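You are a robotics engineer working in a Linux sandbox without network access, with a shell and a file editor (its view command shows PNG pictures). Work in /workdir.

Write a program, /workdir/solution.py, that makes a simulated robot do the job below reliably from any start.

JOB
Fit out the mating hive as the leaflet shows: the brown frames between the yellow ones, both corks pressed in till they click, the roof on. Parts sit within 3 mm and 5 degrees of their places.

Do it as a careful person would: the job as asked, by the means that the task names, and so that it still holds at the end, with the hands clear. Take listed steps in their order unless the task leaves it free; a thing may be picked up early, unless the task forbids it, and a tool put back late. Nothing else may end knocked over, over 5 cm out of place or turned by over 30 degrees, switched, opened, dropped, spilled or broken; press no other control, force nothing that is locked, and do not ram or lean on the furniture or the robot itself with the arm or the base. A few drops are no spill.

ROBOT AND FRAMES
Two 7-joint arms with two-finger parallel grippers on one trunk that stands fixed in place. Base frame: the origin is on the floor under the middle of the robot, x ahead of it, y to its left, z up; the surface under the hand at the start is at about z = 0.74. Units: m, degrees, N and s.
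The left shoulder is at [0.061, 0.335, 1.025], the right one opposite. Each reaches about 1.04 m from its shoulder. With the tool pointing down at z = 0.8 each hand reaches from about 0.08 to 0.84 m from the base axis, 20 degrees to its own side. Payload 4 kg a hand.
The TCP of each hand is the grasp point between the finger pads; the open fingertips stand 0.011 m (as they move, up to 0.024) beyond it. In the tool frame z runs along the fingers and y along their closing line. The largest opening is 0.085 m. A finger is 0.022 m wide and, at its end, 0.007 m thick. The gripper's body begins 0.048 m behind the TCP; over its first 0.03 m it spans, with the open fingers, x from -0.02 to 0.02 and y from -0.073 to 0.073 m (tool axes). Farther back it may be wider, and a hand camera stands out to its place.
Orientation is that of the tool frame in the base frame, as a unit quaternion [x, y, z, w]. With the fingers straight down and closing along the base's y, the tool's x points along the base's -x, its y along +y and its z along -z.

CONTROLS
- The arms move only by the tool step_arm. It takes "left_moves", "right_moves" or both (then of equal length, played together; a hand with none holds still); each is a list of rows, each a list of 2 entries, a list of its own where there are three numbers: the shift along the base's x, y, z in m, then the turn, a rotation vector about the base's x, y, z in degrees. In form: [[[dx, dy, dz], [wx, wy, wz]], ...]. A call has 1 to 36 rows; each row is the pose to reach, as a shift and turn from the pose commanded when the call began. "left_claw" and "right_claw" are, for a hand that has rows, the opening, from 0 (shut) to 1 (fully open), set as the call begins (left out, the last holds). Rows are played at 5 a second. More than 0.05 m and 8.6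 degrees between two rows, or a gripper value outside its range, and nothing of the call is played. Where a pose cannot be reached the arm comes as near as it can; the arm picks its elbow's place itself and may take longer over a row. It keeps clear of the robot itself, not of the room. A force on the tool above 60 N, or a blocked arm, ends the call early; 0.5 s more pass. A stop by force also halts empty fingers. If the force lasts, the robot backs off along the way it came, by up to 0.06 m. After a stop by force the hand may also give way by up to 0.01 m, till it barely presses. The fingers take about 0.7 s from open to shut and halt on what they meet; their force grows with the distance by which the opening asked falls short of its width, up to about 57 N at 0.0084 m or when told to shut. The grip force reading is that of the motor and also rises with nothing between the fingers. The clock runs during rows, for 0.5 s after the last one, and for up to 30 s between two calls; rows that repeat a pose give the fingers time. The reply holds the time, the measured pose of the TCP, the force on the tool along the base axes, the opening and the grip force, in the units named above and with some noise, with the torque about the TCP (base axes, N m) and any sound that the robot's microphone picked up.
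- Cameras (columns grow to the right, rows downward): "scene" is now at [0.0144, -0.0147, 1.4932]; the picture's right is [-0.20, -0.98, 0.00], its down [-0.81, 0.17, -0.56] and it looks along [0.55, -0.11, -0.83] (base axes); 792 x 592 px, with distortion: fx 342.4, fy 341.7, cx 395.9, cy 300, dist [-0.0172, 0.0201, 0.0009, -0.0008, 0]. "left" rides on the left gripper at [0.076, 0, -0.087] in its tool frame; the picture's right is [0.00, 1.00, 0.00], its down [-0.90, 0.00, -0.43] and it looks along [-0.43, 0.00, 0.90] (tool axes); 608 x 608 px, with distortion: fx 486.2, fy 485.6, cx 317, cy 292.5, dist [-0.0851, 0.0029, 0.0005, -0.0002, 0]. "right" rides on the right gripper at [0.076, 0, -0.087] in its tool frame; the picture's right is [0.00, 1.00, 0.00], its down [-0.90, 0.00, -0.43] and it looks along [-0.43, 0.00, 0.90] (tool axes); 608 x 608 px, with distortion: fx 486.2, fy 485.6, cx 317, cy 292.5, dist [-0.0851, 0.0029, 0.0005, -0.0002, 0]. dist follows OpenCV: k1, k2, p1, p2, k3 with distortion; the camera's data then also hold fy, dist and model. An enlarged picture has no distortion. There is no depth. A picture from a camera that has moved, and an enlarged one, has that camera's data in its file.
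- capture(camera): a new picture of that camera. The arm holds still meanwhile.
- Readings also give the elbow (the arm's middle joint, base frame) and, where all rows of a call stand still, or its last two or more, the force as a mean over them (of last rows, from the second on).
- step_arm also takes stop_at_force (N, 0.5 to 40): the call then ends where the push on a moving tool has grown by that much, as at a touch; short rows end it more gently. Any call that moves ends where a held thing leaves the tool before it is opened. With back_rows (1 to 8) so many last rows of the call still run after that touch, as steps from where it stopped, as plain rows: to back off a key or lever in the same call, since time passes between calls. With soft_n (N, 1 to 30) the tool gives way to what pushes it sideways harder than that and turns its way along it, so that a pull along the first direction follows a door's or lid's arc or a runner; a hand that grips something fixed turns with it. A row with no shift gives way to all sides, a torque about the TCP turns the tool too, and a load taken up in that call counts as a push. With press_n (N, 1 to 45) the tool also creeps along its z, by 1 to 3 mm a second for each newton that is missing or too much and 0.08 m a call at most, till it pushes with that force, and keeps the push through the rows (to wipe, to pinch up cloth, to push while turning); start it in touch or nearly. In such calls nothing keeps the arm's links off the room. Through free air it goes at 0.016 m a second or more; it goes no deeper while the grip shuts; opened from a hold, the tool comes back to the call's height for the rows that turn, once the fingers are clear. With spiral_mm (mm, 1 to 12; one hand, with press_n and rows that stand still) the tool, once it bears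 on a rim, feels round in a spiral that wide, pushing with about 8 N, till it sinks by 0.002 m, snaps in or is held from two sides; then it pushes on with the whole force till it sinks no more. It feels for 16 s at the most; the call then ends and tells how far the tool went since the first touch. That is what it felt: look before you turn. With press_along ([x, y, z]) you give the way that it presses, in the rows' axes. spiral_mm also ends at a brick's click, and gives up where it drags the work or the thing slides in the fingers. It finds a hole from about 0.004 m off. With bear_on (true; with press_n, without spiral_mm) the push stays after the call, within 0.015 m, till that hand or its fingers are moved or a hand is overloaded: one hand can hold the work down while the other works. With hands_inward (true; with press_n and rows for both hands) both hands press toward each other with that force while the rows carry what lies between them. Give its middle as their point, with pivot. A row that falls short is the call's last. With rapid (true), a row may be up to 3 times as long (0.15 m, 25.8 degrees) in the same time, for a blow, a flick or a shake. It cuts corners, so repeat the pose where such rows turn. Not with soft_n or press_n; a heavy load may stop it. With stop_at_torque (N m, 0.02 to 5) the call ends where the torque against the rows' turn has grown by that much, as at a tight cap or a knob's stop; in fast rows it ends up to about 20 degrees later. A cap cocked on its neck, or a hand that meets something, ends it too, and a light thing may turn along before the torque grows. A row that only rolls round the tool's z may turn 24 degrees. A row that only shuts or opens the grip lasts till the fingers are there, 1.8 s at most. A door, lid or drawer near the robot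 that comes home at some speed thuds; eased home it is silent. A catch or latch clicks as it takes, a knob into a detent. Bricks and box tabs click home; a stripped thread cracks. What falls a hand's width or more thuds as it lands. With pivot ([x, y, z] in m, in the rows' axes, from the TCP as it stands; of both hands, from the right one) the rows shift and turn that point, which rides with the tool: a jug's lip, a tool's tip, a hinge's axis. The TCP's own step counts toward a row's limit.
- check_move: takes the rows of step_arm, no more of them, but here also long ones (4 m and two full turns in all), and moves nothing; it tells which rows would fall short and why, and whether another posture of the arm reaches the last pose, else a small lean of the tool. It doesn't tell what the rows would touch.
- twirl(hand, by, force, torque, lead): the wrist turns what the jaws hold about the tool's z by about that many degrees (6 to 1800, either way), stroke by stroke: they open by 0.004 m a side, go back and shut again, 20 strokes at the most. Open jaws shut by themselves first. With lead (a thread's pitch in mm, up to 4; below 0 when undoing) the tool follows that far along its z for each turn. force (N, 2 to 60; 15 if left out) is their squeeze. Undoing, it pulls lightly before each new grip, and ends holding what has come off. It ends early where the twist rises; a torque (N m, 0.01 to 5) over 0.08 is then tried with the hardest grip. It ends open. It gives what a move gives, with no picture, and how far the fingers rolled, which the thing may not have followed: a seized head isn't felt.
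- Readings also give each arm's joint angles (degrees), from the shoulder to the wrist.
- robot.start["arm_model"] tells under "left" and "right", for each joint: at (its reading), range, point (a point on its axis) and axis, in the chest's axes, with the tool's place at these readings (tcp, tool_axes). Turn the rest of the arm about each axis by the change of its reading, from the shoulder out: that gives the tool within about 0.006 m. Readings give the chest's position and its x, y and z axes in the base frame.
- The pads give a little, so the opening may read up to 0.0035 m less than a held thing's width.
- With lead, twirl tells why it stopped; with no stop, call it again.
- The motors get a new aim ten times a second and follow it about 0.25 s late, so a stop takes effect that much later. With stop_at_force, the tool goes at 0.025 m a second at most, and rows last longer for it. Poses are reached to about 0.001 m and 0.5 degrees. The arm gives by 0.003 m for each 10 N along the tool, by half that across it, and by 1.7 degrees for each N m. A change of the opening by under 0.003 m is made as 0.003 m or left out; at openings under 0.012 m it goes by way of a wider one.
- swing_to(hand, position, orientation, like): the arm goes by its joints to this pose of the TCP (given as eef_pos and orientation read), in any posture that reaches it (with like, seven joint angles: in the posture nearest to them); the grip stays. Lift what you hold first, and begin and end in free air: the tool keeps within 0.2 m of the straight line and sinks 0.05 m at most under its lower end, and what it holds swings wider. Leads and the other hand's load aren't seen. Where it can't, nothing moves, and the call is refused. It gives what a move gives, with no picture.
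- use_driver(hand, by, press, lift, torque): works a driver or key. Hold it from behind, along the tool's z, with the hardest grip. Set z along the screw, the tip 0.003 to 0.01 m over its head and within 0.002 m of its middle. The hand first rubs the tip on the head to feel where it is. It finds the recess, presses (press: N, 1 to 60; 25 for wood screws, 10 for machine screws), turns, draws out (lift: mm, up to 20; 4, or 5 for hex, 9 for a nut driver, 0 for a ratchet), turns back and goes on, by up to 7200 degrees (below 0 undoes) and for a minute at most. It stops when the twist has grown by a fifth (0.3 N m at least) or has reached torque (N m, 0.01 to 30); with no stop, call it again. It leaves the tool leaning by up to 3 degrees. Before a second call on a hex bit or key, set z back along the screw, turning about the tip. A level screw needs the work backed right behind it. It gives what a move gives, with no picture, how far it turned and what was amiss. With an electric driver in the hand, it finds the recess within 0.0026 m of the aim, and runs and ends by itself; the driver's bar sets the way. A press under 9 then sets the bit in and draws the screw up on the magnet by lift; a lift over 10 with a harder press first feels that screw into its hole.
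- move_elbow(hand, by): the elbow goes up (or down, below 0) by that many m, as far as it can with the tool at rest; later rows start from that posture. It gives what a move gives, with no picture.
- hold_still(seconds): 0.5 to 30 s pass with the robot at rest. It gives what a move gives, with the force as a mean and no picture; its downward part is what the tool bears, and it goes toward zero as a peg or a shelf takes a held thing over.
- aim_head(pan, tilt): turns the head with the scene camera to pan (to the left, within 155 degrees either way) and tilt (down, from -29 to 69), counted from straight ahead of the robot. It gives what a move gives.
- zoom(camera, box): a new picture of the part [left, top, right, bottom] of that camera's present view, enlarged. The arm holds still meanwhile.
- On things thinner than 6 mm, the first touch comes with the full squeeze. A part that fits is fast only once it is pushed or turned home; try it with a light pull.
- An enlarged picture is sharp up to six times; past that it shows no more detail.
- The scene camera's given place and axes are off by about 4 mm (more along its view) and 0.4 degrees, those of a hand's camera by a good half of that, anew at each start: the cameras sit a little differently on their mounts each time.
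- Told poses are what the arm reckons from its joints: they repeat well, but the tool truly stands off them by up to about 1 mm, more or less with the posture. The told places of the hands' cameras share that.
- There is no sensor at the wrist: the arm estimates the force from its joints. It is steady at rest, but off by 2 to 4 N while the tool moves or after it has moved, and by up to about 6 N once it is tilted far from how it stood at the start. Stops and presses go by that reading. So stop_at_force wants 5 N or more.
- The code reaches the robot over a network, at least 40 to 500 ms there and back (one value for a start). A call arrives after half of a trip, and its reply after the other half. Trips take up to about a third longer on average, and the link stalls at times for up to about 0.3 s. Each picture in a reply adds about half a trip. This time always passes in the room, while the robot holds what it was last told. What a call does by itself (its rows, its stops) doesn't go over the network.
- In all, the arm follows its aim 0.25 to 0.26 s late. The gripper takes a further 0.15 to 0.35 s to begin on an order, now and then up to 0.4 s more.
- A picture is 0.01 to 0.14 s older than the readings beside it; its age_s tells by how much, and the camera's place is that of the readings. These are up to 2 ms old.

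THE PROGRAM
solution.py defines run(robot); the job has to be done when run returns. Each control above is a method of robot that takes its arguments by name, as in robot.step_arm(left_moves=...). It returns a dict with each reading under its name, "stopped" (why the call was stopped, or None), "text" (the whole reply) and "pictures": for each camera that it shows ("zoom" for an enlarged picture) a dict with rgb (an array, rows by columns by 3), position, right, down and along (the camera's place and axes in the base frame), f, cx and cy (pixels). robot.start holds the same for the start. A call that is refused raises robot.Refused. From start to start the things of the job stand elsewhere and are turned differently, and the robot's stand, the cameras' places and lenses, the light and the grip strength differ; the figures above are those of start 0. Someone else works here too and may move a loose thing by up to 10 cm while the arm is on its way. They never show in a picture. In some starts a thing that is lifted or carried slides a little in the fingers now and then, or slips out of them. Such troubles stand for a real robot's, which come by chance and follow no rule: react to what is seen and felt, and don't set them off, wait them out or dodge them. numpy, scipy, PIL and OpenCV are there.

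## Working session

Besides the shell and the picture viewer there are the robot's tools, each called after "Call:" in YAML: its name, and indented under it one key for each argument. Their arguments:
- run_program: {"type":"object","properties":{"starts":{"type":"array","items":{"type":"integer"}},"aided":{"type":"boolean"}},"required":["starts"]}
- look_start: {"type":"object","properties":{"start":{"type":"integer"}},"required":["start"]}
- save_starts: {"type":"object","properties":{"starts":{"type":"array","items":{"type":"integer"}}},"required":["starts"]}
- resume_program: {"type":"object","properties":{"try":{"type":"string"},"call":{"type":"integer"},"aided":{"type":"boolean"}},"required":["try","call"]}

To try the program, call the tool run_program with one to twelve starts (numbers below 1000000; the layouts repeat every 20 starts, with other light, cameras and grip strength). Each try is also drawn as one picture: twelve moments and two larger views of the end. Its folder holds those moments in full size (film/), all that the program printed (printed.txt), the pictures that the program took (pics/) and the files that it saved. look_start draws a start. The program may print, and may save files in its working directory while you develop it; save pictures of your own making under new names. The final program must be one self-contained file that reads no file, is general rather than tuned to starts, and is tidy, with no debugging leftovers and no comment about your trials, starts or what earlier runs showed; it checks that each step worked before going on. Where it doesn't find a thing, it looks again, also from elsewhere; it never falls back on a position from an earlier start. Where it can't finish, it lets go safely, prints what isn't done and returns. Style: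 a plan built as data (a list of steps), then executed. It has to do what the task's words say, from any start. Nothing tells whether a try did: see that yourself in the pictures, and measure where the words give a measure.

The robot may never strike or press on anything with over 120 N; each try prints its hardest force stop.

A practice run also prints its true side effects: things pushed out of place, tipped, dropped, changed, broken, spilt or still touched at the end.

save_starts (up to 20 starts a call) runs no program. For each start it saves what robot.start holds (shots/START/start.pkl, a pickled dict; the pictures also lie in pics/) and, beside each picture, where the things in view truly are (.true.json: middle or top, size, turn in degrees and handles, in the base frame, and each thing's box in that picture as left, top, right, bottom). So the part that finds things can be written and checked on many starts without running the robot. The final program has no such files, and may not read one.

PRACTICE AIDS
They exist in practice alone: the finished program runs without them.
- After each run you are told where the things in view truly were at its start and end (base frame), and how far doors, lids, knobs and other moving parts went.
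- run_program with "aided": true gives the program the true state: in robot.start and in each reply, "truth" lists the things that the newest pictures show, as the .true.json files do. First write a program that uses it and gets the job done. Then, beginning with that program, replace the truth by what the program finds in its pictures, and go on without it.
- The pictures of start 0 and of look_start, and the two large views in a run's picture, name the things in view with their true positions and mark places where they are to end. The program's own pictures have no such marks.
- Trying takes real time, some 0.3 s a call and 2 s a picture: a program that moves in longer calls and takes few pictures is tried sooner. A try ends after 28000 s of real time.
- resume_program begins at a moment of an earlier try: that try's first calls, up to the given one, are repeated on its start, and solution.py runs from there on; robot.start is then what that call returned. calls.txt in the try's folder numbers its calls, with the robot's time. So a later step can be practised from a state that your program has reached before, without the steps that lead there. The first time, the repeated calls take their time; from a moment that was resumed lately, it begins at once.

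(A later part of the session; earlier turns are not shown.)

```bash
cd /workdir && cat src/30_vision.py src/35_search.py | cut -c1-220 | head -330
```

```text
# ---------------------------------------------------------------------------------------------
# Pictures and the edges that a model should show in them
# ---------------------------------------------------------------------------------------------

class View:
    """One picture with the place of its camera."""

    def __init__(self, camera, picture, mount):
        self.camera = camera
        self.mount = mount
        axes = np.column_stack([picture[k] for k in ("right", "down", "along")])
        self.told = pose(picture["position"], Rotation.from_matrix(axes).as_matrix())
        self.nudge = np.eye(4)
        self.focal = np.array([picture["f"], picture.get("fy", picture["f"])], float)
        self.centre = np.array([picture["cx"], picture["cy"]], float)
        self.dist = np.array(picture.get("dist", np.zeros(5)), float)
        self.rgb = cv2.GaussianBlur(np.asarray(picture["rgb"], np.float32), (0, 0), 0.7)
        self.size = np.array(self.rgb.shape[1::-1])
        self.blockers = []

    @property
    def pose(self):
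        return self.told @ self.mount.error @ self.nudge

    def pixels(self, local):
        """Pixels of points that are given in the camera's frame."""
        depth = np.maximum(local[..., 2], 1e-3)
        x, y = np.clip(local[..., 0] / depth, -1.6, 1.6), np.clip(local[..., 1] / depth, -1.6, 1.6)
        k1, k2, p1, p2, k3 = self.dist
        r2 = x * x + y * y
        radial = 1 + r2 * (k1 + r2 * (k2 + r2 * k3))
        u = x * radial + 2 * p1 * x * y + p2 * (r2 + 2 * x * x)
        v = y * radial + p1 * (r2 + 2 * y * y) + 2 * p2 * x * y
        return np.stack([u, v], -1) * self.focal + self.centre

    def project(self, points):
        return self.pixels(apply(inverse(self.pose), points))

    def inside(self, pixels, margin=0):
        return np.all((pixels >= margin) & (pixels <= self.size - 1 - margin), axis=-1)

    def colours(self, pixels):
        return cv2.remap(self.rgb, pixels.astype(np.float32), None, cv2.INTER_LINEAR, borderMode=cv2.BORDER_REPLICATE)

    def tint(self, rgb):
        return tint(rgb) - self.mount.cast


@dataclass
class Mount:
    """What has been learnt about one camera: how it truly sits, and its colour cast."""
    error: np.ndarray = field(default_factory=lambda: np.eye(4))
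    cast: np.ndarray = field(default_factory=lambda: np.zeros(2))


def tint(rgb):
    """Colour without brightness: the logarithms of red and of blue over green."""
    log = np.log(rgb + 6.0)
    return np.stack([log[..., 0] - log[..., 1], log[..., 2] - log[..., 1]], -1)


def likeness(tints, paint):
    """How well tints suit a paint (given by its number), from 0 to 1."""
    dull, vivid = PAINT_TINTS[paint, 0], PAINT_TINTS[paint, 1]
    span = vivid - dull
    share = np.clip(((tints - dull) * span).sum(-1) / (span * span).sum(-1), 0, 1)
    miss = tints - dull - share[..., None] * span
    return np.exp(-0.5 * (miss * miss).sum(-1) / PAINT_SPREAD[paint] ** 2)


def cast_rays(camera, rays, bodies):
    """First hits of rays (camera frame, z = 1) on (shape, pose) pairs: depth, body, paint, normal."""
    depth = np.full(len(rays), np.inf)
    body, paint, normal = np.full(len(rays), -1), np.zeros(len(rays), int), np.zeros((len(rays), 3))
    if len(rays) == 0:
        return depth, body, paint, normal
    low, high = rays[:, :2].min(0), rays[:, :2].max(0)
    for number, (shape, T) in enumerate(bodies):
        local = inverse(camera) @ T
        middle = apply(local, shape.middle)
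        if middle[2] > 1.5 * shape.radius:
            half = 2.0 * shape.radius / (middle[2] - shape.radius)
            if np.any(middle[:2] / middle[2] + half < low) or np.any(middle[:2] / middle[2] - half > high):
                continue
        for solid in shape.solids:
            corners = apply(local, solid.corners)
            if corners[:, 2].max() < 0.005:
                continue
            pick = np.arange(len(rays))
            if corners[:, 2].min() > 0.005:
                flat = corners[:, :2] / corners[:, 2:]
                (u0, v0), (u1, v1) = flat.min(0), flat.max(0)
                pick = np.flatnonzero((rays[:, 0] >= u0) & (rays[:, 0] <= u1) & (rays[:, 1] >= v0) & (rays[:, 1] <= v1))
            if len(pick) == 0:
                continue
            normals = solid.planes[:, :3] @ local[:3, :3].T
            slope = rays[pick] @ normals.T
            slope[np.abs(slope) < 1e-12] = 1e-12
            at = (normals @ local[:3, 3] - solid.planes[:, 3]) / slope
            enter = np.where(slope < 0, at, -np.inf)
            first = enter.max(1)
            hit = (first < np.where(slope > 0, at, np.inf).min(1)) & (first > 0.005) & (first < depth[pick])
            where = pick[hit]
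            depth[where], body[where], paint[where] = first[hit], number, PAINTS.index(solid.paint)
            normal[where] = normals[enter[hit].argmax(1)]
    return depth, body, paint, normal


@dataclass
class Outline:
    """Points on the edges of a shape that a camera sees, with the paints on either side."""
    points: np.ndarray
    tangents: np.ndarray
    paints: np.ndarray
    weights: np.ndarray
    edge: np.ndarray


def outline(shape, T, camera, others, spacing, gap, keep=None):
    """Visible edge points; spacing and the gap at which both sides are probed are angles (radians)."""
    eye = apply(inverse(T), camera[:3, 3])
    start, end, first, second = shape.edges.transpose(1, 0, 2)
    toward = eye - (start + end) / 2
    facing = np.stack([(toward * first).sum(1), (toward * second).sum(1)]) > 0
    sharp = (first * second).sum(1) < 0.9
    seen_length = np.linalg.norm(np.cross(end - start, unit(toward)), axis=1) / np.linalg.norm(toward, axis=1)
    count = np.minimum(np.floor(seen_length / spacing + 0.6), 120).astype(int)
    count *= (facing[0] != facing[1]) | (facing[0] & sharp)
    edge = np.repeat(np.arange(len(count)), count)
    share = (np.arange(len(edge)) - np.repeat(np.cumsum(count) - count, count) + 0.5) / count[edge]
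    points = start[edge] + share[:, None] * (end - start)[edge]
    tangents = unit(end - start)[edge]
    to_camera = inverse(camera) @ T
    local = apply(to_camera, points)
    ok = local[:, 2] > 0.02
    if keep is not None:
        ok &= keep(local)
    edge, points, tangents, local = edge[ok], points[ok], tangents[ok], local[ok]

    across = unit(np.cross(tangents, points - eye))
    reach = np.linalg.norm(local, axis=1)
    probe = across @ to_camera[:3, :3].T * (gap * reach)[:, None]
    rays = np.stack([local - probe, local + probe, local])
    rays /= rays[..., 2:]
    depth, body, paint, normal = (a.reshape(3, len(edge), *a.shape[1:])
                                  for a in cast_rays(camera, rays.reshape(-1, 3), [(shape, T)] + list(others)))
    open_to_view = depth[2] > local[:, 2] - 0.4 * MM
    depth, body, paint, normal = np.minimum(depth[:2], 99.0), body[:2], paint[:2], normal[:2]
    flush = 0.3 * MM + 1.3 * gap * reach * ~sharp[edge]
    adjoins = (body >= 0) & (np.abs(((rays[:2] * depth[..., None] - local) * normal).sum(2)) < flush)
    visible = open_to_view & np.any(adjoins & (body == 0), axis=0) & np.all(adjoins | (depth > local[:, 2]), axis=0)
    step = ~np.all(adjoins, axis=0)
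    fold = (normal[0] * normal[1]).sum(1) < 0.9
    painted = paint[0] != paint[1]
    ok = visible & (step | fold | painted)
    weights = np.where(painted, 1.0, 0.6)

    bisector = first[edge] + second[edge]
    outward = across * np.sign((across * bisector).sum(1))[:, None]
    outward = np.where(np.all(facing[:, edge], axis=0)[:, None], unit(bisector), outward)
    inset = outward - bisector / (1 + (first * second).sum(1)[edge, None])
    points = points + inset * (shape.rounded * sharp)[edge, None]
    return Outline(points[ok], tangents[ok], paint.T[ok], weights[ok], edge[ok])


class Match:
    """The outline of one thing in one view, and the picture's edges that may belong to it."""
    CHOICES = 4

    def __init__(self, thing, view, others, reach):
        self.thing, self.view = thing, view
        camera, focal = view.pose, view.focal[0]
        line = outline(thing.shape, thing.pose, camera, list(others) + view.blockers, 7 / focal, 1.5 / focal,
                       keep=lambda local: view.inside(view.pixels(local), 4))
        self.line = line
        self.count = len(line.points)
        if self.count == 0:
            return
        local = apply(inverse(camera) @ thing.pose, line.points)
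        self.scale = focal / local[:, 2]
        self.start = view.pixels(local)
        along = unit(view.project(apply(thing.pose, line.points + line.tangents * 0.2 * MM)) - self.start)
        self.normal = np.stack([along[:, 1], -along[:, 0]], 1)
        width = int(np.clip(reach * np.median(self.scale), 4, 40)) + 3
        steps = np.arange(-width, width + 1.0)
        profile = self.start[:, None] + steps[:, None] * self.normal[:, None]
        strips = [view.colours(profile + k * along[:, None]) for k in (-3, -1.5, 0, 1.5, 3)]
        colour = np.mean(strips, axis=0)
        light = colour[:, 1:-1].mean(2) + 15
        slope = np.linalg.norm(colour[:, 2:] - colour[:, :-2], axis=2)
        crosswise = np.linalg.norm(strips[3] + strips[4] - strips[0] - strips[1], axis=2)[:, 1:-1] / 4.5
        left, mid, right = slope[:, 1:-3], slope[:, 2:-2], slope[:, 3:-1]
        strength = np.maximum(mid - crosswise[:, 2:-2], 0) / light[:, 2:-2]
        quality = strength ** 2 / (strength ** 2 + 0.09 ** 2) * (1 + 0.25 * np.minimum(strength, 1)) / 1.25
        tints = view.tint(colour)
        for side, seen in ((0, tints[:, :-6]), (1, tints[:, 6:])):
            quality = quality * (0.25 + 0.75 * likeness(seen, line.paints[:, side, None]))
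        quality[(mid < left) | (mid <= right)] = 0
        peak = steps[3:-3] + 0.5 * (right - left) / np.maximum(2 * mid - left - right, 1e-6)
        best = np.argsort(-quality, axis=1)[:, :self.CHOICES]
        self.quality = np.take_along_axis(quality, best, 1)
        self.offsets = np.where(self.quality > 0, np.take_along_axis(peak, best, 1), 0.0)

    def misses(self):
        """From each point as it now projects to each of its candidate edges, in pixels."""
        now = self.view.project(apply(self.thing.pose, self.line.points))
        return self.offsets - ((now - self.start) * self.normal).sum(1)[:, None]

    def pull(self, tolerance):
        """Each point's likeliest miss (pixels) and its weight, for a tolerance in m."""
        misses = self.misses()
        spread = np.hypot(tolerance * self.scale, 0.7)
        belief = self.quality * np.exp(-0.5 * (misses / spread[:, None]) ** 2)
        best = belief.argmax(1)[:, None]
        weight = np.take_along_axis(belief, best, 1)[:, 0] * self.line.weights
        return np.take_along_axis(misses, best, 1)[:, 0], weight, spread

    def slopes(self):
        """Change of the points' pixels along their normals with a twist of the thing and of the camera."""
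        to_camera = inverse(self.view.pose) @ self.thing.pose
        local = apply(to_camera, self.line.points)
        here = self.view.pixels(local)
        grad = np.stack([((self.view.pixels(local + 1e-5 * e) - here) * self.normal).sum(1) for e in np.eye(3)], 1) / 1e-5
        own = grad @ to_camera[:3, :3]
        return np.hstack([own, np.cross(self.line.points, own)]), -np.hstack([grad, np.cross(local, grad)])


class Unknown:
    """A pose to be estimated: an attribute of some object, with what is believed about it beforehand.

    The spreads (three in mm, three in degrees) hold in the given frame, which rides with the pose.
    """

    def __init__(self, owner, attribute, spread, frame=None, expected=None):
        self.owner, self.attribute = owner, attribute
        self.expected = self.value.copy() if expected is None else expected
        carry = np.eye(6) if frame is None else adjoint(inverse(frame))
        self.root = carry / np.r_[np.array(spread[:3]) * MM, np.radians(spread[3:])][:, None]

    @property
    def value(self):
        return getattr(self.owner, self.attribute)

    def move(self, six):
        setattr(self.owner, self.attribute, self.value @ untwist(six))


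def adjust(matches, unknowns, tolerance, rounds=4):
    """Move the unknown poses so that the outlines fall on the edges found (robust least squares)."""
    column = {(id(u.owner), u.attribute): 6 * i for i, u in enumerate(unknowns)}
    size = 6 * len(unknowns)
    for _ in range(rounds):
        normal, right = np.zeros((size, size)), np.zeros(size)
        for i, u in enumerate(unknowns):
            block = slice(6 * i, 6 * i + 6)
            normal[block, block] = u.root.T @ u.root
            right[block] = -normal[block, block] @ twist(inverse(u.expected) @ u.value)
        for match in matches:
            miss, weight, spread = match.pull(tolerance)
            of_thing, of_camera = match.slopes()
            rows = np.zeros((match.count, size))
            slopes = {(id(match.view), "nudge"): of_camera, (id(match.view.mount), "error"): of_camera}
            for bearer in match.thing.stack:
                slopes[id(bearer), "offset"] = of_thing @ adjoint(inverse(match.thing.pose) @ bearer.pose)
            for key, slope in slopes.items():
                if key in column:
                    rows[:, column[key]:column[key] + 6] = slope
            weight = weight / (4 * spread ** 2)
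            normal += rows.T @ (rows * weight[:, None])
            right += rows.T @ (miss * weight)
        change = np.linalg.solve(normal, right)
        for i, u in enumerate(unknowns):
            u.move(change[6 * i:6 * i + 6])


def fit(things, views, unknowns, others=(), tolerances=(2.0, 1.0, 0.5, 0.3)):
    """Fit things to views with ever smaller tolerances (mm).  Gives the last matches."""
    for tolerance in tolerances:
        matches = [Match(thing, view, [(o.shape, o.pose) for o in list(things) + list(others) if o is not thing],
                         3 * tolerance * MM) for thing in things for view in views]
        matches = [m for m in matches if m.count]
        adjust(matches, unknowns, tolerance * MM)
    return matches


def agreement(matches, tolerance=0.5):
    """The share of the expected outline that the pictures bear out, and how many points it has."""
    total = sum(m.line.weights.sum() for m in matches)
    found = sum(m.pull(tolerance * MM)[1].sum() for m in matches)
    return found / max(total, 1e-9), sum(m.count for m in matches)


# ---------------------------------------------------------------------------------------------
# Searching the table for a shape
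# ---------------------------------------------------------------------------------------------

DIRECTIONS = 8


@lru_cache(maxsize=None)
def stencil(shape, lie, bearing, slant):
    """What is seen of a shape from afar: level edge points with their directions, and spots of each paint."""
    T, far = np.reshape(lie, (4, 4)), 10.0
    camera = pose(apply(T, shape.middle)) @ turn("z", bearing) @ turn("y", slant) @ shift(z=far) @ turn("x", 180)
    line = outline(shape, T, camera, [], shape.radius / 25 / far, 0.7 * MM / far)
    tangents = line.tangents @ T[:3, :3].T
    edges = np.c_[apply(T, line.points), heading(tangents.T) + 90][np.abs(tangents[:, 2]) < 0.92]
    ticks = np.linspace(-1, 1, 70) * shape.radius / far
    rays = np.array([(u, v, 1.0) for u in ticks for v in ticks])
    depth, body, paint, _ = cast_rays(camera, rays, [(shape, T)])
    spots = np.c_[apply(camera, rays * np.minimum(depth, far)[:, None]), paint][body == 0]
    spots = [spots[spots[:, 3] == p] for p in np.unique(paint[body == 0]) if PAINT_SPREAD[p] < 1]

    def thinned(table, count, step):
        table = table[np.linspace(0, len(table) - 1, count).astype(int)]
        rise = (table[:, 2] / step).round() * step - table[:, 2]
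        table[:, :3] += rise[:, None] * camera[:3, 2] / camera[2, 2]
        return table

    step = max(4 * MM, (shape.radius / (32 * MM)).round() * 4 * MM / 2)
    return thinned(edges, 70, step), [thinned(patch, 13, 2 * step) for patch in spots if len(patch) > 25]


def novelty(view, known):
    """For each pixel of a view, how much an edge there counts: little where known things account for one."""
    weights = np.ones(view.rgb.shape[:2], np.float32)
    for thing in known:
        rest = [(t.shape, t.pose) for t in known if t is not thing]
```

```bash
cd /workdir && sed -n 36,214p src/35_search.py; cat src/40_arm.py
```

```text
    weights = np.ones(view.rgb.shape[:2], np.float32)
    for thing in known:
        rest = [(t.shape, t.pose) for t in known if t is not thing]
        line = outline(thing.shape, thing.pose, view.pose, rest, 3 / view.focal[0], 1.5 / view.focal[0],
                       keep=lambda local: view.inside(view.pixels(local)))
        for pixel in view.project(apply(thing.pose, line.points)).round().astype(int):
            cv2.circle(weights, tuple(pixel.tolist()), 4, 0.2, -1)
    return weights


class Change:
    """What two scene pictures, one from before a thing went missing and one from after, tell of where it can be."""
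    TICKS = np.linspace(-1.2, 1.2, 721)
    UNSEEN = 0.7

    def __init__(self, before, after, former, known):
        def spread(picture, how):
            return how(picture, np.ones((3, 3), np.uint8))

        self.camera = after.pose
        rays = np.stack(np.broadcast_arrays(self.TICKS[None], self.TICKS[:, None], 1.0), -1)
        pixels = after.pixels(rays)
        seen = after.inside(pixels, 2)
        old, new = (np.log(view.colours(pixels) + 12) for view in (before, after))
        old += np.median((new - old)[seen], axis=0)
        size = np.linalg.norm(new - old, axis=2)
        noise = 3 * np.median(size[seen])
        self.changed = spread(np.clip((size - noise) / 0.06, 0, 1), cv2.dilate)

        def covered(bodies):
            mask = np.zeros(seen.shape, np.uint8)
            mask[seen] = cast_rays(self.camera, rays[seen], bodies)[1] >= 0
            return cv2.dilate(mask, np.ones((5, 5), np.uint8)) > 0

        self.depth = np.zeros(seen.shape)
        self.depth[seen] = np.minimum(cast_rays(self.camera, rays[seen], known)[0],
                                      (TABLE - self.camera[2, 3]) / np.minimum(rays[seen] @ self.camera[2, :3], -0.3))
        self.depth[covered(before.blockers + after.blockers)] = 0
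        vacated = covered([former])

        beyond = np.maximum(new - spread(old, cv2.dilate), spread(old, cv2.erode) - new).max(2)
        sharpness = [np.linalg.norm(spread(log, cv2.dilate) - spread(log, cv2.erode), axis=2) for log in (new, new - old)]
        fresh = (beyond > noise + 0.03) & (np.minimum(*sharpness) > 0.2) & (self.depth > 0) & ~(vacated & covered(known))
        self.changed[vacated] = np.maximum(self.changed[vacated], self.UNSEEN)
        self.marks = (rays * self.depth[..., None])[fresh]
        self.marks = apply(self.camera, self.marks[np.random.default_rng(0).permutation(len(self.marks))[:300]])
        self.weight = fresh.sum() / max(len(self.marks), 1)

    def allows(self, points):
        """For each point, 1 where something has changed, 0 where nothing has, and in between where that is not seen."""
        local = apply(inverse(self.camera), points)
        steps = (local[..., :2] / local[..., 2:] - self.TICKS[0]) / (self.TICKS[1] - self.TICKS[0])
        column, row = np.moveaxis(np.clip(steps.round().astype(int), 0, len(self.TICKS) - 1), -1, 0)
        return np.where(local[..., 2] > self.depth[row, column] + 6 * MM, self.UNSEEN, self.changed[row, column])

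    def explained_by(self, shape, T):
        """The share of the new edges that lie within the outline of a shape."""
        eye = apply(inverse(T), self.camera[:3, 3])
        slope = (self.marks - self.camera[:3, 3]) @ (T[:3, :3] @ shape.hull[:, :3].T)
        at = (5 * MM - shape.hull[:, :3] @ eye - shape.hull[:, 3]) / np.where(slope == 0, 1e-9, slope)
        within = np.where(slope < 0, at, 0).max(1) < np.where(slope < 0, 1.02, np.minimum(at, 1.02)).min(1)
        return (self.weight * within.sum() + 15) / (self.weight * len(within) + 15)

    def centres(self, radius):
        """The places at which there are many new edges, the most first."""
        marks = self.marks
        while self.weight * len(marks) > 15:
            rays = unit(marks - self.camera[:3, 3])
            near = np.linalg.norm(rays[:, None] - rays, axis=2) * np.linalg.norm(marks - self.camera[:3, 3], axis=1) < 1.5 * radius
            group = near[near.sum(1).argmax()]
            if self.weight * group.sum() > 15:
                yield marks[group].mean(0)
            marks = marks[~group]


class Chart:
    """Views laid out on level planes over a patch of the table: edge directions and tints, cell by cell."""

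    def __init__(self, views, novelties, change, patch, shape, cell):
        self.views, self.novelties, self.change, self.shape, self.cell = views, novelties, change, shape, cell
        self.xs, self.ys = (np.arange(a - shape.radius, b + shape.radius, cell) for a, b in zip(*patch))
        self.layers = {}

    def layer(self, z):
        key = round(z / MM)
        if key not in self.layers:
            grid = np.stack(np.broadcast_arrays(self.xs[:, None], self.ys[None], z), -1)
            shape = grid.shape[:2]
            tensor, tints = np.zeros(shape + (3,), np.float32), np.full(shape + (2,), 9, np.float32)
            best, new = np.zeros(shape), np.ones(shape, np.float32)
            for view in self.views:
                pixels = view.project(grid)
                room = np.minimum(pixels, view.size - 1 - pixels).min(2) - 3
                use = room > best
                if not use.any():
                    continue
                best[use] = room[use]
                span = self.cell * view.focal[0] / np.linalg.norm(grid[use].mean(0) - view.pose[:3, 3])
                soft = cv2.GaussianBlur(view.rgb, (0, 0), max(0.3, 0.35 * span))
                rgb = cv2.remap(soft, pixels.astype(np.float32), None, cv2.INTER_LINEAR, borderMode=cv2.BORDER_REPLICATE)
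                log = np.log(rgb + 12)
                dx, dy = (cv2.Sobel(log, cv2.CV_32F, a, b, scale=0.125) for a, b in ((0, 1), (1, 0)))
                tensor[use] = np.stack([(dx * dx).sum(2), (dx * dy).sum(2), (dy * dy).sum(2)], -1)[use]
                tints[use] = view.tint(rgb)[use]
                new[use] = cv2.remap(self.novelties[view], pixels.astype(np.float32), None, cv2.INTER_LINEAR)[use]
            xx, xy, yy = np.moveaxis(tensor, 2, 0)
            total = (xx + yy + 0.07 ** 2) / np.maximum(new, 0.3)
            allowed = self.change.allows(grid).astype(np.float32) if self.change else 1.0
            edges = []
            for angle in np.arange(DIRECTIONS) * 2 * np.pi / DIRECTIONS:
                along = np.maximum((np.cos(angle) * (xx - yy) + 2 * np.sin(angle) * xy) / total, 0).astype(np.float32)
                edges.append(0.5 * allowed * (along + cv2.dilate(along, np.ones((3, 3), np.uint8))))
            self.layers[key] = edges, tints, {}
        return self.layers[key]

    def paint(self, z, paint):
        _, tints, paints = self.layer(z)
        if paint not in paints:
            paints[paint] = likeness(tints, paint).astype(np.float32)
        return paints[paint]

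    def search(self, lie, height, yaws, count):
        """Scores and poses at which the shape would explain the chart; it lies as `lie`, raised, moved and turned."""
        shape = self.shape
        eye = self.views[0].pose[:3, 3] - (self.xs.mean(), self.ys.mean(), TABLE)
        slant = 15 * round(np.degrees(np.arccos(unit(eye)[2])) / 15)
        rim = int(shape.radius / self.cell) + 2
        rows, columns = len(self.xs) - 2 * rim, len(self.ys) - 2 * rim
        if min(rows, columns) < 1:
            return []
        found, clear = [], max(2, int(min(0.5 * shape.radius, 12 * MM) / self.cell))
        for yaw in yaws:
            def cells(points):
                turned = (points[:, 0] + 1j * points[:, 1]) * np.exp(1j * np.radians(yaw)) / self.cell
                return (np.clip(np.c_[turned.real, turned.imag].round().astype(int), -rim, rim) + rim).tolist()

            bearing = 45 * round((heading(eye) - yaw) / 45) % 360 if slant else 0
            edges, spots = stencil(shape, tuple(lie.ravel().round(4)), bearing, slant)
            score = np.zeros((rows, columns), np.float32)
            for (i, j), (_, _, z, angle) in zip(cells(edges), edges.tolist()):
                direction = int(round((angle + yaw) / 180 * DIRECTIONS)) % DIRECTIONS
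                score += self.layer(height + z)[0][direction][i:i + rows, j:j + columns]
            score /= len(edges)
            for patch in spots:
                fits = sum(self.paint(height + z, int(paint))[i:i + rows, j:j + columns]
                           for (i, j), (_, _, z, paint) in zip(cells(patch), patch.tolist()))
                score *= 0.3 + 0.7 / len(patch) * fits
            for _ in range(count):
                i, j = np.unravel_index(score.argmax(), score.shape)
                if score[i, j] < 0.15:
                    break
                T = shift(self.xs[i + rim], self.ys[j + rim], height) @ turn("z", yaw) @ lie
                found.append((score[i, j] * (0.5 + 0.5 * self.change.explained_by(shape, T) if self.change else 1), yaw, T))
                score[max(0, i - clear):i + clear + 1, max(0, j - clear):j + clear + 1] = 0
        best = []
        for score, yaw, T in sorted(found, key=lambda hint: -hint[0]):
            if all(abs(wrap(yaw - other)) > 25 or np.abs(T - U)[:2, 3].max() > clear * self.cell for _, other, U in best):
                best.append((score, yaw, T))
            if len(best) == count:
                break
        return [(score, T) for score, _, T in best]


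def paint_agreement(thing, views, others):
    """How well the seen faces of a thing have their paints, for the paint that does worst."""
    scores = {}
    for view in views:
        corners = apply(inverse(view.pose) @ thing.pose, thing.shape.corners)
        flat = np.clip(corners[:, :2] / np.maximum(corners[:, 2:], 0.02), -1.2, 1.2)
        us, vs = (np.linspace(a, b, 40) for a, b in zip(flat.min(0), flat.max(0)))
        rays = np.stack(np.broadcast_arrays(us[:, None], vs[None], 1.0), -1).reshape(-1, 3)
        bodies = [(t.shape, t.pose) for t in [thing] + list(others)] + view.blockers
        _, body, paint, _ = cast_rays(view.pose, rays, bodies)
        pixels = view.pixels(rays)
        tints = view.tint(view.colours(pixels[None])[0])
        seen = (body == 0) & view.inside(pixels)
        for number in np.unique(paint[seen]):
            scores.setdefault(number, []).extend(likeness(tints[seen & (paint == number)], number))
    return min([np.mean(s) for s in scores.values() if len(s) >= 12], default=0.0)


# ---------------------------------------------------------------------------------------------
# The arms
# ---------------------------------------------------------------------------------------------

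UPPER_ARM, FOREARM, WRIST_TO_TCP = 0.4208, 0.3143, 0.309
FULL_GAP = 0.085
MOST_ROWS = 36
CAMERA_IN_TOOL = shift(0.076, 0, -0.087) @ turn("y", -25.5) @ turn("z", 90)


class Trouble(Exception):
    """Something did not go as planned; the step may be tried again."""


def pointing_down(camera_side, tilt=0.0):
    """A tool pose whose camera lies toward the given heading; a tilt swings the fingers that way too."""
    return turn("z", camera_side) @ turn("x", 180) @ turn("y", tilt)


def raised(T, by):
    return shift(z=by) @ T


class Hand:
    """One arm with its gripper."""

    def __init__(self, rig, name):
        self.rig, self.name = rig, name
        self.side = 1 if name == "left" else -1
        self.shoulder = np.array(rig.reading["chest position"]) + (0.06, 0.33 * self.side, 0)
        self.home = shift(0.28, 0.55 * self.side, 1.12) @ pointing_down(20 * self.side)
        self.aim = self.pose
        self.grip = None

    def read(self, what):
        return np.array(self.rig.reading[f"{self.name}_{what}"], float)

    @property
    def pose(self):
        return pose(self.read("eef_pos"), Rotation.from_quat(self.read("orientation")).as_matrix())

    @property
    def gap(self):
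        return float(self.read("finger_gap"))

    @property
    def force(self):
        return np.linalg.norm(self.read("wrist_force"))

    @property
    def holding(self):
        """Whether the fingers stand as far apart as the part that they took is wide."""
        return self.grip is not None and self.grip.spans(self.gap)

    def bodies(self):
        """Shapes and poses of the gripper and the arm, for working out what they hide."""
        T = self.pose
        joints = [self.shoulder, self.read("elbow"), T[:3, 3] - WRIST_TO_TCP * T[:3, 2]]
        links = [(link_shape(length), pose(a, Rotation.align_vectors([b - a], [UP])[0].as_matrix()))
                 for a, b, length in zip(joints, joints[1:], (UPPER_ARM, FOREARM))]
        return [(shape, T) for shape in gripper_shapes(round(self.gap / MM))] + links

    def posture(self, T):
        """The joint angles for a tool pose with the elbow straight up, and the wrist's distance from the shoulder."""
        wrist = T[:3, 3] - WRIST_TO_TCP * T[:3, 2] - self.shoulder
        span = np.linalg.norm(wrist)
        bent = np.clip(span, 0.2, UPPER_ARM + FOREARM - 1e-4)
        around = np.arctan2(wrist[1], wrist[0])
        lean = np.arccos(wrist[2] / span) - np.arccos((UPPER_ARM ** 2 + bent ** 2 - FOREARM ** 2) / (2 * UPPER_ARM * bent))
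        elbow = np.pi - np.arccos((UPPER_ARM ** 2 + FOREARM ** 2 - bent ** 2) / (2 * UPPER_ARM * FOREARM))
        (c, s), (cf, sf) = ((np.cos(a), np.sin(a)) for a in (around, lean + elbow))
        R = np.array([[c * cf, s * cf, -sf], [-s, c, 0], [c * sf, s * sf, cf]]) @ T[:3, :3]
        joints = np.degrees([-around, lean, 0, elbow, np.arctan2(R[1, 2], R[0, 2]),
                             np.arccos(np.clip(R[2, 2], -1, 1)), np.arctan2(-R[2, 1], R[2, 0])])
        joints[::2] *= self.side
        return joints, span

    def strain(self, T):
        """How near the arm comes to its limits at a pose: zero when at ease, infinite when out of reach."""
        joints, span = self.posture(T)
        shares = np.array([(span - 0.64) / 0.078, (0.33 - span) / 0.068, (joints[5] - 100) / 13, (35 - joints[5]) / 22,
                           (abs(joints[6]) - 125) / 38, (abs(joints[4]) - 80) / 50])
        return np.inf if shares.max() > 1 else float((np.maximum(shares, 0) ** 2).sum())

    def reaches(self, T):
        joints, span = self.posture(T)
        return 0.25 < span < 0.728 and 5 < joints[5] < 118

    def line(self, start, goal, step=0.04, turn_step=8.0):
        """Poses along a straight line, turning the way round that the last joint allows."""
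        def poses(count, roll):
            rotation = Rotation.from_matrix(start[:3, :3].T @ goal[:3, :3]).as_rotvec()
            return [pose(start[:3, 3] + share * (goal - start)[:3, 3],
                         start[:3, :3] @ (Rotation.from_rotvec(share * rotation) * Rotation.from_rotvec(share * roll * UP)).as_matrix())
                    for share in np.linspace(0, 1, count + 1)]

        last_joint = [self.posture(T)[0][6] for T in poses(8, 0.0)]
        roll = self.side * np.radians(last_joint[-1] - np.unwrap(last_joint, period=360)[-1])
        trial = poses(12, roll)
        distance, angle = 12 * np.max([apart(a, b) for a, b in zip(trial, trial[1:])], axis=0)
        return poses(int(max(distance / step, angle / turn_step)) + 1, roll)[1:]

    def follow(self, poses, **options):
        """Pass through poses.  Gives the reply of the last call; a stopped call is the last.

        Rows count from the pose last commanded, so that is kept track of, and drawn toward the measured one.
        """
        for first in range(0, len(poses), MOST_ROWS):
            batch = poses[first:first + MOST_ROWS]
            rows = [[(T - self.aim)[:3, 3].tolist(),
                     Rotation.from_matrix(T[:3, :3] @ self.aim[:3, :3].T).as_rotvec(degrees=True).tolist()] for T in batch]
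            reply = self.rig.call("step_arm", **{f"{self.name}_moves": rows}, **options)
            miss = twist(inverse(batch[-1]) @ self.pose)
            if reply["stopped"]:
                self.aim = self.pose
                break
            trust = 0.0 if self.force > 7 else 1.0 if np.linalg.norm(miss[:3]) > 5 * MM else 0.2
            self.aim = batch[-1] @ untwist(trust * miss)
        return reply

    def move(self, *goals, step=0.04):
        """Go through free air along straight lines."""
        stops = [self.aim, *goals]
        reply = self.follow([T for a, b in zip(stops, stops[1:]) for T in self.line(a, b, step)])
        if not reply["stopped"] and 2 * MM < apart(self.pose, goals[-1])[0] < 0.03:
            self.aim = self.pose
            reply = self.follow(self.line(self.aim, goals[-1], step))
        distance, angle = apart(self.pose, goals[-1])
        if reply["stopped"] or distance > 8 * MM or angle > 3:
            raise Trouble(f"the {self.name} hand did not get where it should ({reply['stopped'] or 'out of reach'})")

    def feel(self, *goals, force=8.0):
        """Go along straight lines, slowly near their ends, until something pushes back.  Tells whether it did."""
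        poses = []
        for start, goal in zip((self.aim,) + goals, goals):
            line = self.line(start, goal, 1.5 * MM, 1.5)
            poses += [T for i, T in enumerate(line) if i < 8 or i >= len(line) - 6 or i % 3 == 0]
        return bool(self.follow(poses, stop_at_force=force)["stopped"])

    def wipe(self, goal):
        """Bear down on what lies just under the fingertips, and take it along to a goal."""
        self.follow([self.aim] * 6 + self.line(self.aim, goal, 6 * MM, 5), press_n=12, press_along=[0, 0, -1])
        self.aim = self.pose

    def lift(self, height):
        """Go straight up, gently at first."""
        gentle = raised(self.aim, min(height, 0.02))
        reply = self.follow(self.line(self.aim, gentle, 0.005) + self.line(gentle, raised(self.aim, height), 0.02))
        if reply["stopped"]:
            raise Trouble(f"the {self.name} hand was stopped on its way up ({reply['stopped']})")

    def set_gap(self, gap):
        self.follow([self.aim], **{f"{self.name}_claw": float(np.clip(gap / FULL_GAP, 0, 1))})

    def swing_home(self):
        """Go to the resting pose by the joints, which also brings the elbow back to straight up."""
        self.rig.call("swing_to", hand=self.name, position=self.home[:3, 3].tolist(),
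                      orientation=Rotation.from_matrix(self.home[:3, :3]).as_quat().tolist(),
                      like=self.posture(self.home)[0].tolist())
        self.aim = self.pose


class Rig:
    """The robot: its latest readings, its hands and its cameras."""

    def __init__(self, robot):
        self.robot = robot
        self.reading = robot.start
        self.sounds = ""
        self.hands = [Hand(self, "left"), Hand(self, "right")]
        self.mounts = {name: Mount() for name in ("scene", "left", "right")}
        self.scene = View("scene", robot.start["pictures"]["scene"], self.mounts["scene"])

    def call(self, control, **arguments):
        try:
            reply = getattr(self.robot, control)(**arguments)
        except self.robot.Refused as refusal:
            raise Trouble(f"{control} was refused: {refusal}") from None
        self.sounds += str(reply.get("heard", ""))
        if "left_eef_pos" in reply:
            self.reading = reply
        return reply

    def capture(self, camera):
        self.call("hold_still", seconds=0.5)
        return self.view(camera, self.call("capture", camera=camera)["pictures"][camera])

    def zoom(self, point, radius):
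        """An enlarged scene picture that reaches `radius` above and below a point."""
        size = self.scene.size
        half = size / size[1] * radius * self.scene.focal[1] / apply(inverse(self.scene.pose), point)[2]
        half = np.clip(half, size / 12, size / 2)
        centre = np.clip(self.scene.project(np.array(point)), half, size - half)
        box = np.r_[centre - half, centre + half].round().astype(int).tolist()
        return self.view("scene", self.call("zoom", camera="scene", box=box)["pictures"]["zoom"])

    def view(self, camera, picture):
        view = View(camera, picture, self.mounts[camera])
        for hand in self.hands:
            view.blockers += hand.bodies()
            if hand.name == camera:
                view.told[:3, 3] = apply(hand.pose, CAMERA_IN_TOOL[:3, 3])
        return view
```

```bash
cd /workdir && cat src/50_world.py src/70_plan.py
```

```text
# ---------------------------------------------------------------------------------------------
# Where things are
# ---------------------------------------------------------------------------------------------

FAINT, CONVINCING, PLAIN, BEYOND_DOUBT = 0.18, 0.33, 0.44, 0.55
BENEFIT_OF_DOUBT = 0.1


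class Thing:
    """A thing that lies flat on the table (in one of its lies), leans anywhere, or has a carrier (a hand or a thing)."""

    def __init__(self, name, kind):
        self.name, self.kind, self.shape = name, kind, kind.shape
        self.carrier = None
        self.offset = None
        self.lie = kind.lies[0]
        self.lost = False
        self.seat = None
        self.haunts = []
        self.backdrop = None
        self.slid = np.zeros(3)

    @property
    def known(self):
        return self.offset is not None and (not isinstance(self.carrier, Thing) or self.carrier.known)

    @property
    def pose(self):
        return self.offset if self.carrier is None else self.carrier.pose @ self.offset

    @pose.setter
    def pose(self, T):
        self.offset = T if self.carrier is None else inverse(self.carrier.pose) @ T

    @property
    def held(self):
        return isinstance(self.carrier, Hand)

    @property
    def stack(self):
        """The thing itself and those that bear it, down to the one on the table or in a hand."""
        return [self] + (self.carrier.stack if isinstance(self.carrier, Thing) else [])

    def pass_to(self, carrier):
        T = self.pose
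        self.carrier = carrier
        self.pose = T

    @property
    def middle(self):
        return apply(self.pose, self.shape.middle)

    @property
    def fitted(self):
        return self.carrier is self.seat.base and not self.lost and self.seat.is_filled_by(self)

    @property
    def flat(self):
        return self.carrier is None and self.lie is not None

    def on_table(self, spread, height=0.7):
        """The thing's pose as an unknown, given that it rests on the table."""
        flat = self.pose @ inverse(self.lie)
        expected = shift(*flat[:2, 3], TABLE) @ turn("z", heading(flat[:, 0])) @ self.lie
        yaw = np.degrees(spread * MM / self.shape.radius) if self.kind.symmetry or abs(self.lie[2, 2]) < 0.99 else 0.01
        tilt = np.degrees(0.3 * MM / self.shape.radius)
        return Unknown(self, "offset", (spread, spread, height, tilt, tilt, yaw), inverse(self.lie), expected)

    def unknown(self):
        """The thing's pose as an unknown, with the freedom that the table, the fingers or its seat leave it."""
        if self.flat:
            return self.on_table(6)
        if not self.held:
            mm, degrees = (2, 1.5) if self.carrier else (10, 8)
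            return Unknown(self, "offset", (mm, mm, mm, degrees, degrees, degrees if self.kind.symmetry else 0.01),
                           pose(self.shape.middle))
        grip = self.carrier.grip
        skew = 5 if grip.swivel else 0.7
        spin = 4 if len(grip.grasp.hold.spins) > 1 else skew
        return Unknown(self, "offset", (3, 0.4, 3, skew, 4, spin), grip.grasp.pinch, grip.in_hand)


def placed(things):
    return [(thing.shape, thing.pose) for thing in things]


def evidence(thing, views, others, matches):
    """How well the views bear out that the thing is where it is taken to be, from 0 to 1."""
    share, count = agreement(matches, 1.0)
    return share * min(1.0, count / 30) * paint_agreement(thing, views, others) ** 0.5


def learn_cast(views, others):
    """The table's tint is known, so what a camera makes of it gives that camera's colour cast."""
    tints = []
    spots = np.array([(x, y, TABLE) for x in np.arange(0.3, 0.8, 0.01) for y in np.arange(-0.5, 0.5, 0.01)])
    for view in views:
        local = apply(inverse(view.pose), spots)
        local = local[view.inside(view.pixels(local)) & (local[:, 2] > 0.1)]
        _, body, _, _ = cast_rays(view.pose, local / local[:, 2:], [(t.shape, t.pose) for t in others] + view.blockers)
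        if np.any(body < 0):
            tints.extend(tint(view.colours(view.pixels(local[body < 0])[None])[0]))
    if len(tints) > 100:
        views[0].mount.cast = np.median(tints, axis=0) - TABLE_TINT


@dataclass
class Sighting:
    """Where a thing may be, and the evidence for that."""
    score: float = 0.0
    pose: np.ndarray = None
    lie: np.ndarray = None

    def __lt__(self, other):
        return self.score + 0.03 * (self.lie is not None) < other.score + 0.03 * (other.lie is not None)


class Search:
    """A search of a patch for a thing of a shape, among other things whose places are known."""

    def __init__(self, thing, shape, views, others, patch, change):
        self.kind, self.shape, self.views, self.others = thing.kind, shape, views, others
        self.patch, self.change = patch, change
        self.novelties = {view: novelty(view, others) for view in views}

    def room(self, T):
        """How far the shape at a pose is from what is nearest to it; below zero where it would cut into it."""
        return min(lowest([(self.shape, T)]) - TABLE, clearance([(self.shape, T)], placed(self.others)))

    def tried(self, T, lie, roughness=(), views=None):
        trial = Thing("", self.kind)
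        trial.shape, trial.offset, trial.lie = self.shape, T, lie
        near = [view for view in views or self.views if view.inside(view.project(trial.middle), -60)]
        for tolerances in (roughness + (2,), (1.2, 0.7)):
            matches = fit([trial], near, [trial.unknown()], self.others, tolerances)
        for match in matches:
            column, row = match.start.round().astype(int).T
            match.line.weights *= self.novelties[match.view][row, column]
        score = evidence(trial, near, self.others, matches)
        if self.change:
            allowed = self.change.allows(apply(trial.pose, self.shape.skeleton))
            score *= np.minimum(allowed / Change.UNSEEN, 1).mean() ** 2
            score *= min(1.0, 0.7 + 0.45 * self.change.explained_by(self.shape, trial.pose))
        return Sighting(score, trial.pose, lie)

    def best(self, sightings):
        """The best of some sightings; one that floats, cuts into a neighbour or is a twin seen again counts less."""
        twins = [other.middle for other in self.others if abs(other.shape.radius - self.shape.radius) < 1 * MM]
        sightings = [s for s in sightings if s.score > 0.1
                     and all(np.linalg.norm(apply(s.pose, self.shape.middle) - twin) > 15 * MM for twin in twins)]
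        for sighting in sightings:
            sighting.score *= np.exp(-(max(abs(self.room(sighting.pose)) / MM - 3, 0) / 10) ** 2)
        return max(sightings, default=Sighting())

    def yaws(self, lie, cell):
        first, last = self.kind.headings or (0, self.kind.symmetry if abs(lie[2, 2]) > 0.999 else 360)
        return np.linspace(first, last, int(np.radians(last - first) * self.shape.radius / (2 * cell)) + 1, endpoint=False)

    def at(self, places, likely=False):
        """The best sighting round some poses; where it is likely to be, it gets the benefit of the doubt."""
        best = self.best(self.tried(T, None, (4,)) for T in places)
        if likely and best.score and min(apart(T, best.pose)[0] for T in places) < 6 * MM:
            best.score += BENEFIT_OF_DOUBT
        return best

    def on_table(self, lies, charted=None):
        """Try some lies all over the patch, in the given views or else in all of them."""
        cell = float(np.clip(self.shape.radius / 22, 2 * MM, 5 * MM))
        chart = Chart(charted or self.views, self.novelties, self.change, self.patch, self.shape, cell)
        best = self.best(self.tried(T, lie, (1.2 * cell / MM, 0.7 * cell / MM)) for lie in lies
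                         for _, T in chart.search(lie, TABLE, self.yaws(lie, cell), 5) if self.room(T) > -12 * MM)
        if best.pose is None or self.kind.headings:
            return best
        return max(best, self.best([self.tried(best.pose @ inverse(best.lie) @ turn("z", 180) @ best.lie, best.lie)]))

    def anyhow(self, view):
        """Try all attitudes and heights in one view, and the likeliest of them in all views."""
        cell = max(2 * MM, self.shape.radius / 16)
        chart = Chart([view], self.novelties, self.change, self.patch, self.shape, cell)
        hints = [hint for lie in self.kind.attitudes for height in (0.0, 0.042, 0.084, 0.126)
                 for hint in chart.search(lie, TABLE + height, self.yaws(lie, cell), 2)]
        likely = (T for _, T in sorted(hints, key=lambda hint: -hint[0]) if abs(self.room(T)) < 25 * MM)
        rough = [self.tried(T, None, (1.5 * cell / MM, cell / MM), [view]) for T in itertools.islice(likely, 220)]
        distinct = []
        for sighting in sorted(rough, reverse=True):
            if all(np.any(np.array(apart(sighting.pose, T)) > (4 * MM, 3)) for T in distinct):
                distinct.append(sighting.pose)
        return self.best(self.tried(T, None, (5, 3)) for T in distinct[:16])


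# ---------------------------------------------------------------------------------------------
# The plan
# ---------------------------------------------------------------------------------------------

MOVES_PER_STEP = 24


@dataclass(frozen=True)
class Step:
    """Fit a part in a base, at a place in the base's frame, by way of points above that place (all in mm)."""
    part: str
    base: str
    place: tuple
    way_in: tuple
    clicks: bool = False
    covers: str = None


def down(*heights):
    return tuple((0, 0, height) for height in heights)


PLAN = [
    Step("entrance gate", "hive", (-30, -72.3, 12), ((0, -8, 125), (0, 0, 43))),
    Step("queen grid", "hive", (47, 0, 12), down(130, 106)),
    Step("feeder", "hive", (78.6, 0, 12), down(120)),
    Step("float", "feeder", (0, 0, 3), down(125, 105)),
    Step("first brown frame", "hive", (-48, 0, 20), down(120, 19)),
    Step("second brown frame", "hive", (-12, 0, 20), down(120, 19)),
    Step("first yellow frame", "hive", (-83.5, 0, 20), down(120, 19)),
    Step("second yellow frame", "hive", (23.6, 0, 20), down(120, 19)),
    Step("crown board", "hive", (0, 0, 124), down(30, 8)),
    Step("first cork", "crown board", (-79, 0, 0), down(35, 14), clicks=True),
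    Step("second cork", "crown board", (79, 0, 0), down(35, 14), clicks=True),
    Step("roof", "hive", (0, 0, 114), down(55, 24), covers="crown board"),
]

KINDS = {
    "leaflet": LEAFLET, "hive": HIVE, "roof": ROOF, "frame holder": HOLDER, "crown board": BOARD, "feeder": FEEDER,
    "float": FLOAT, "entrance gate": GATE, "gate rest": REST, "first cork": CORK, "second cork": CORK, "queen grid": GRID,
    "first brown frame": BROWN_FRAME, "second brown frame": BROWN_FRAME,
    "first yellow frame": YELLOW_FRAME, "second yellow frame": YELLOW_FRAME,
}


def get_bearings(rig, bench, things):
    """Clear the view, learn how the cameras sit and find everything on the table."""
    hive, holder, grid, leaflet = (things[name] for name in ("hive", "frame holder", "queen grid", "leaflet"))
    frames = [thing for thing in things.values() if thing.kind in (BROWN_FRAME, YELLOW_FRAME)]
    for part, offset in zip(frames + [grid], [shift(x * MM, 0, 20 * MM) for x in HOLDER_NOTCHES] + [GRID_IN_HOLDER]):
        part.carrier, part.offset = holder, offset
    for hand in rig.hands:
        hand.swing_home()
    rig.call("aim_head", pan=0, tilt=54)
    rig.scene = rig.capture("scene")
    learn_cast([rig.scene], [])
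    bench.accept(leaflet, bench.search(leaflet, [rig.scene], WHOLE_TABLE).on_table(LEAFLET.lies[:1]))
    bench.locate([hive], bench.survey())
    if not hive.known:
        raise Trouble("the hive is nowhere to be seen")
    for hand in rig.hands:
        bench.calibrate(hand, hive)
    bench.calibrate_scene(hive)
    views = bench.survey()
    bench.locate([thing for thing in things.values() if thing.carrier is None and thing is not leaflet], views)
    if not holder.known:
        raise Trouble("the frame holder is nowhere to be seen")
    bench.tell_apart(frames, views)
    bench.area = ConvexHull([thing.middle[:2] for thing in bench.others(leaflet)]).equations


def persist(fitter, name, action, attempts):
    """Carry out an action; after trouble, back off and try again.  Tells whether it went through."""
    for _ in range(attempts):
        try:
            action()
            return True
        except Trouble as trouble:
            print(f"{name}: {trouble}")
            with suppress(Trouble):
                fitter.back_off()
    return False


def run(robot):
    rig = Rig(robot)
    things = {name: Thing(name, kind) for name, kind in KINDS.items()}
    bench = Bench(rig, list(things.values()))
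    fitter = Fitter(rig, bench)
    for step in PLAN:
        part = things[step.part]
        part.seat = Seat(things[step.base], pose(np.array(step.place) * MM), step.way_in, step.clicks, things.get(step.covers))
        part.haunts.append((part.seat.base, part.seat.offset))

    def open_steps():
        return [step for step in PLAN if not things[step.part].fitted]

    moves = Counter()
    if persist(fitter, "looking round", lambda: get_bearings(rig, bench, things), 3):
        while open_steps() and moves[step := open_steps()[0]] < MOVES_PER_STEP:
            moves[step] += 1
            persist(fitter, step.part, lambda: fitter.advance(things[step.part]), 1)
    for hand in rig.hands:
        persist(fitter, "letting go", lambda: hand.grip and fitter.set_aside(hand), 3)
    persist(fitter, "clearing the hands", bench.park, 3)
    print("Not done: " + ", ".join(step.part for step in open_steps()) if open_steps() else "The hive is fitted out.")
```

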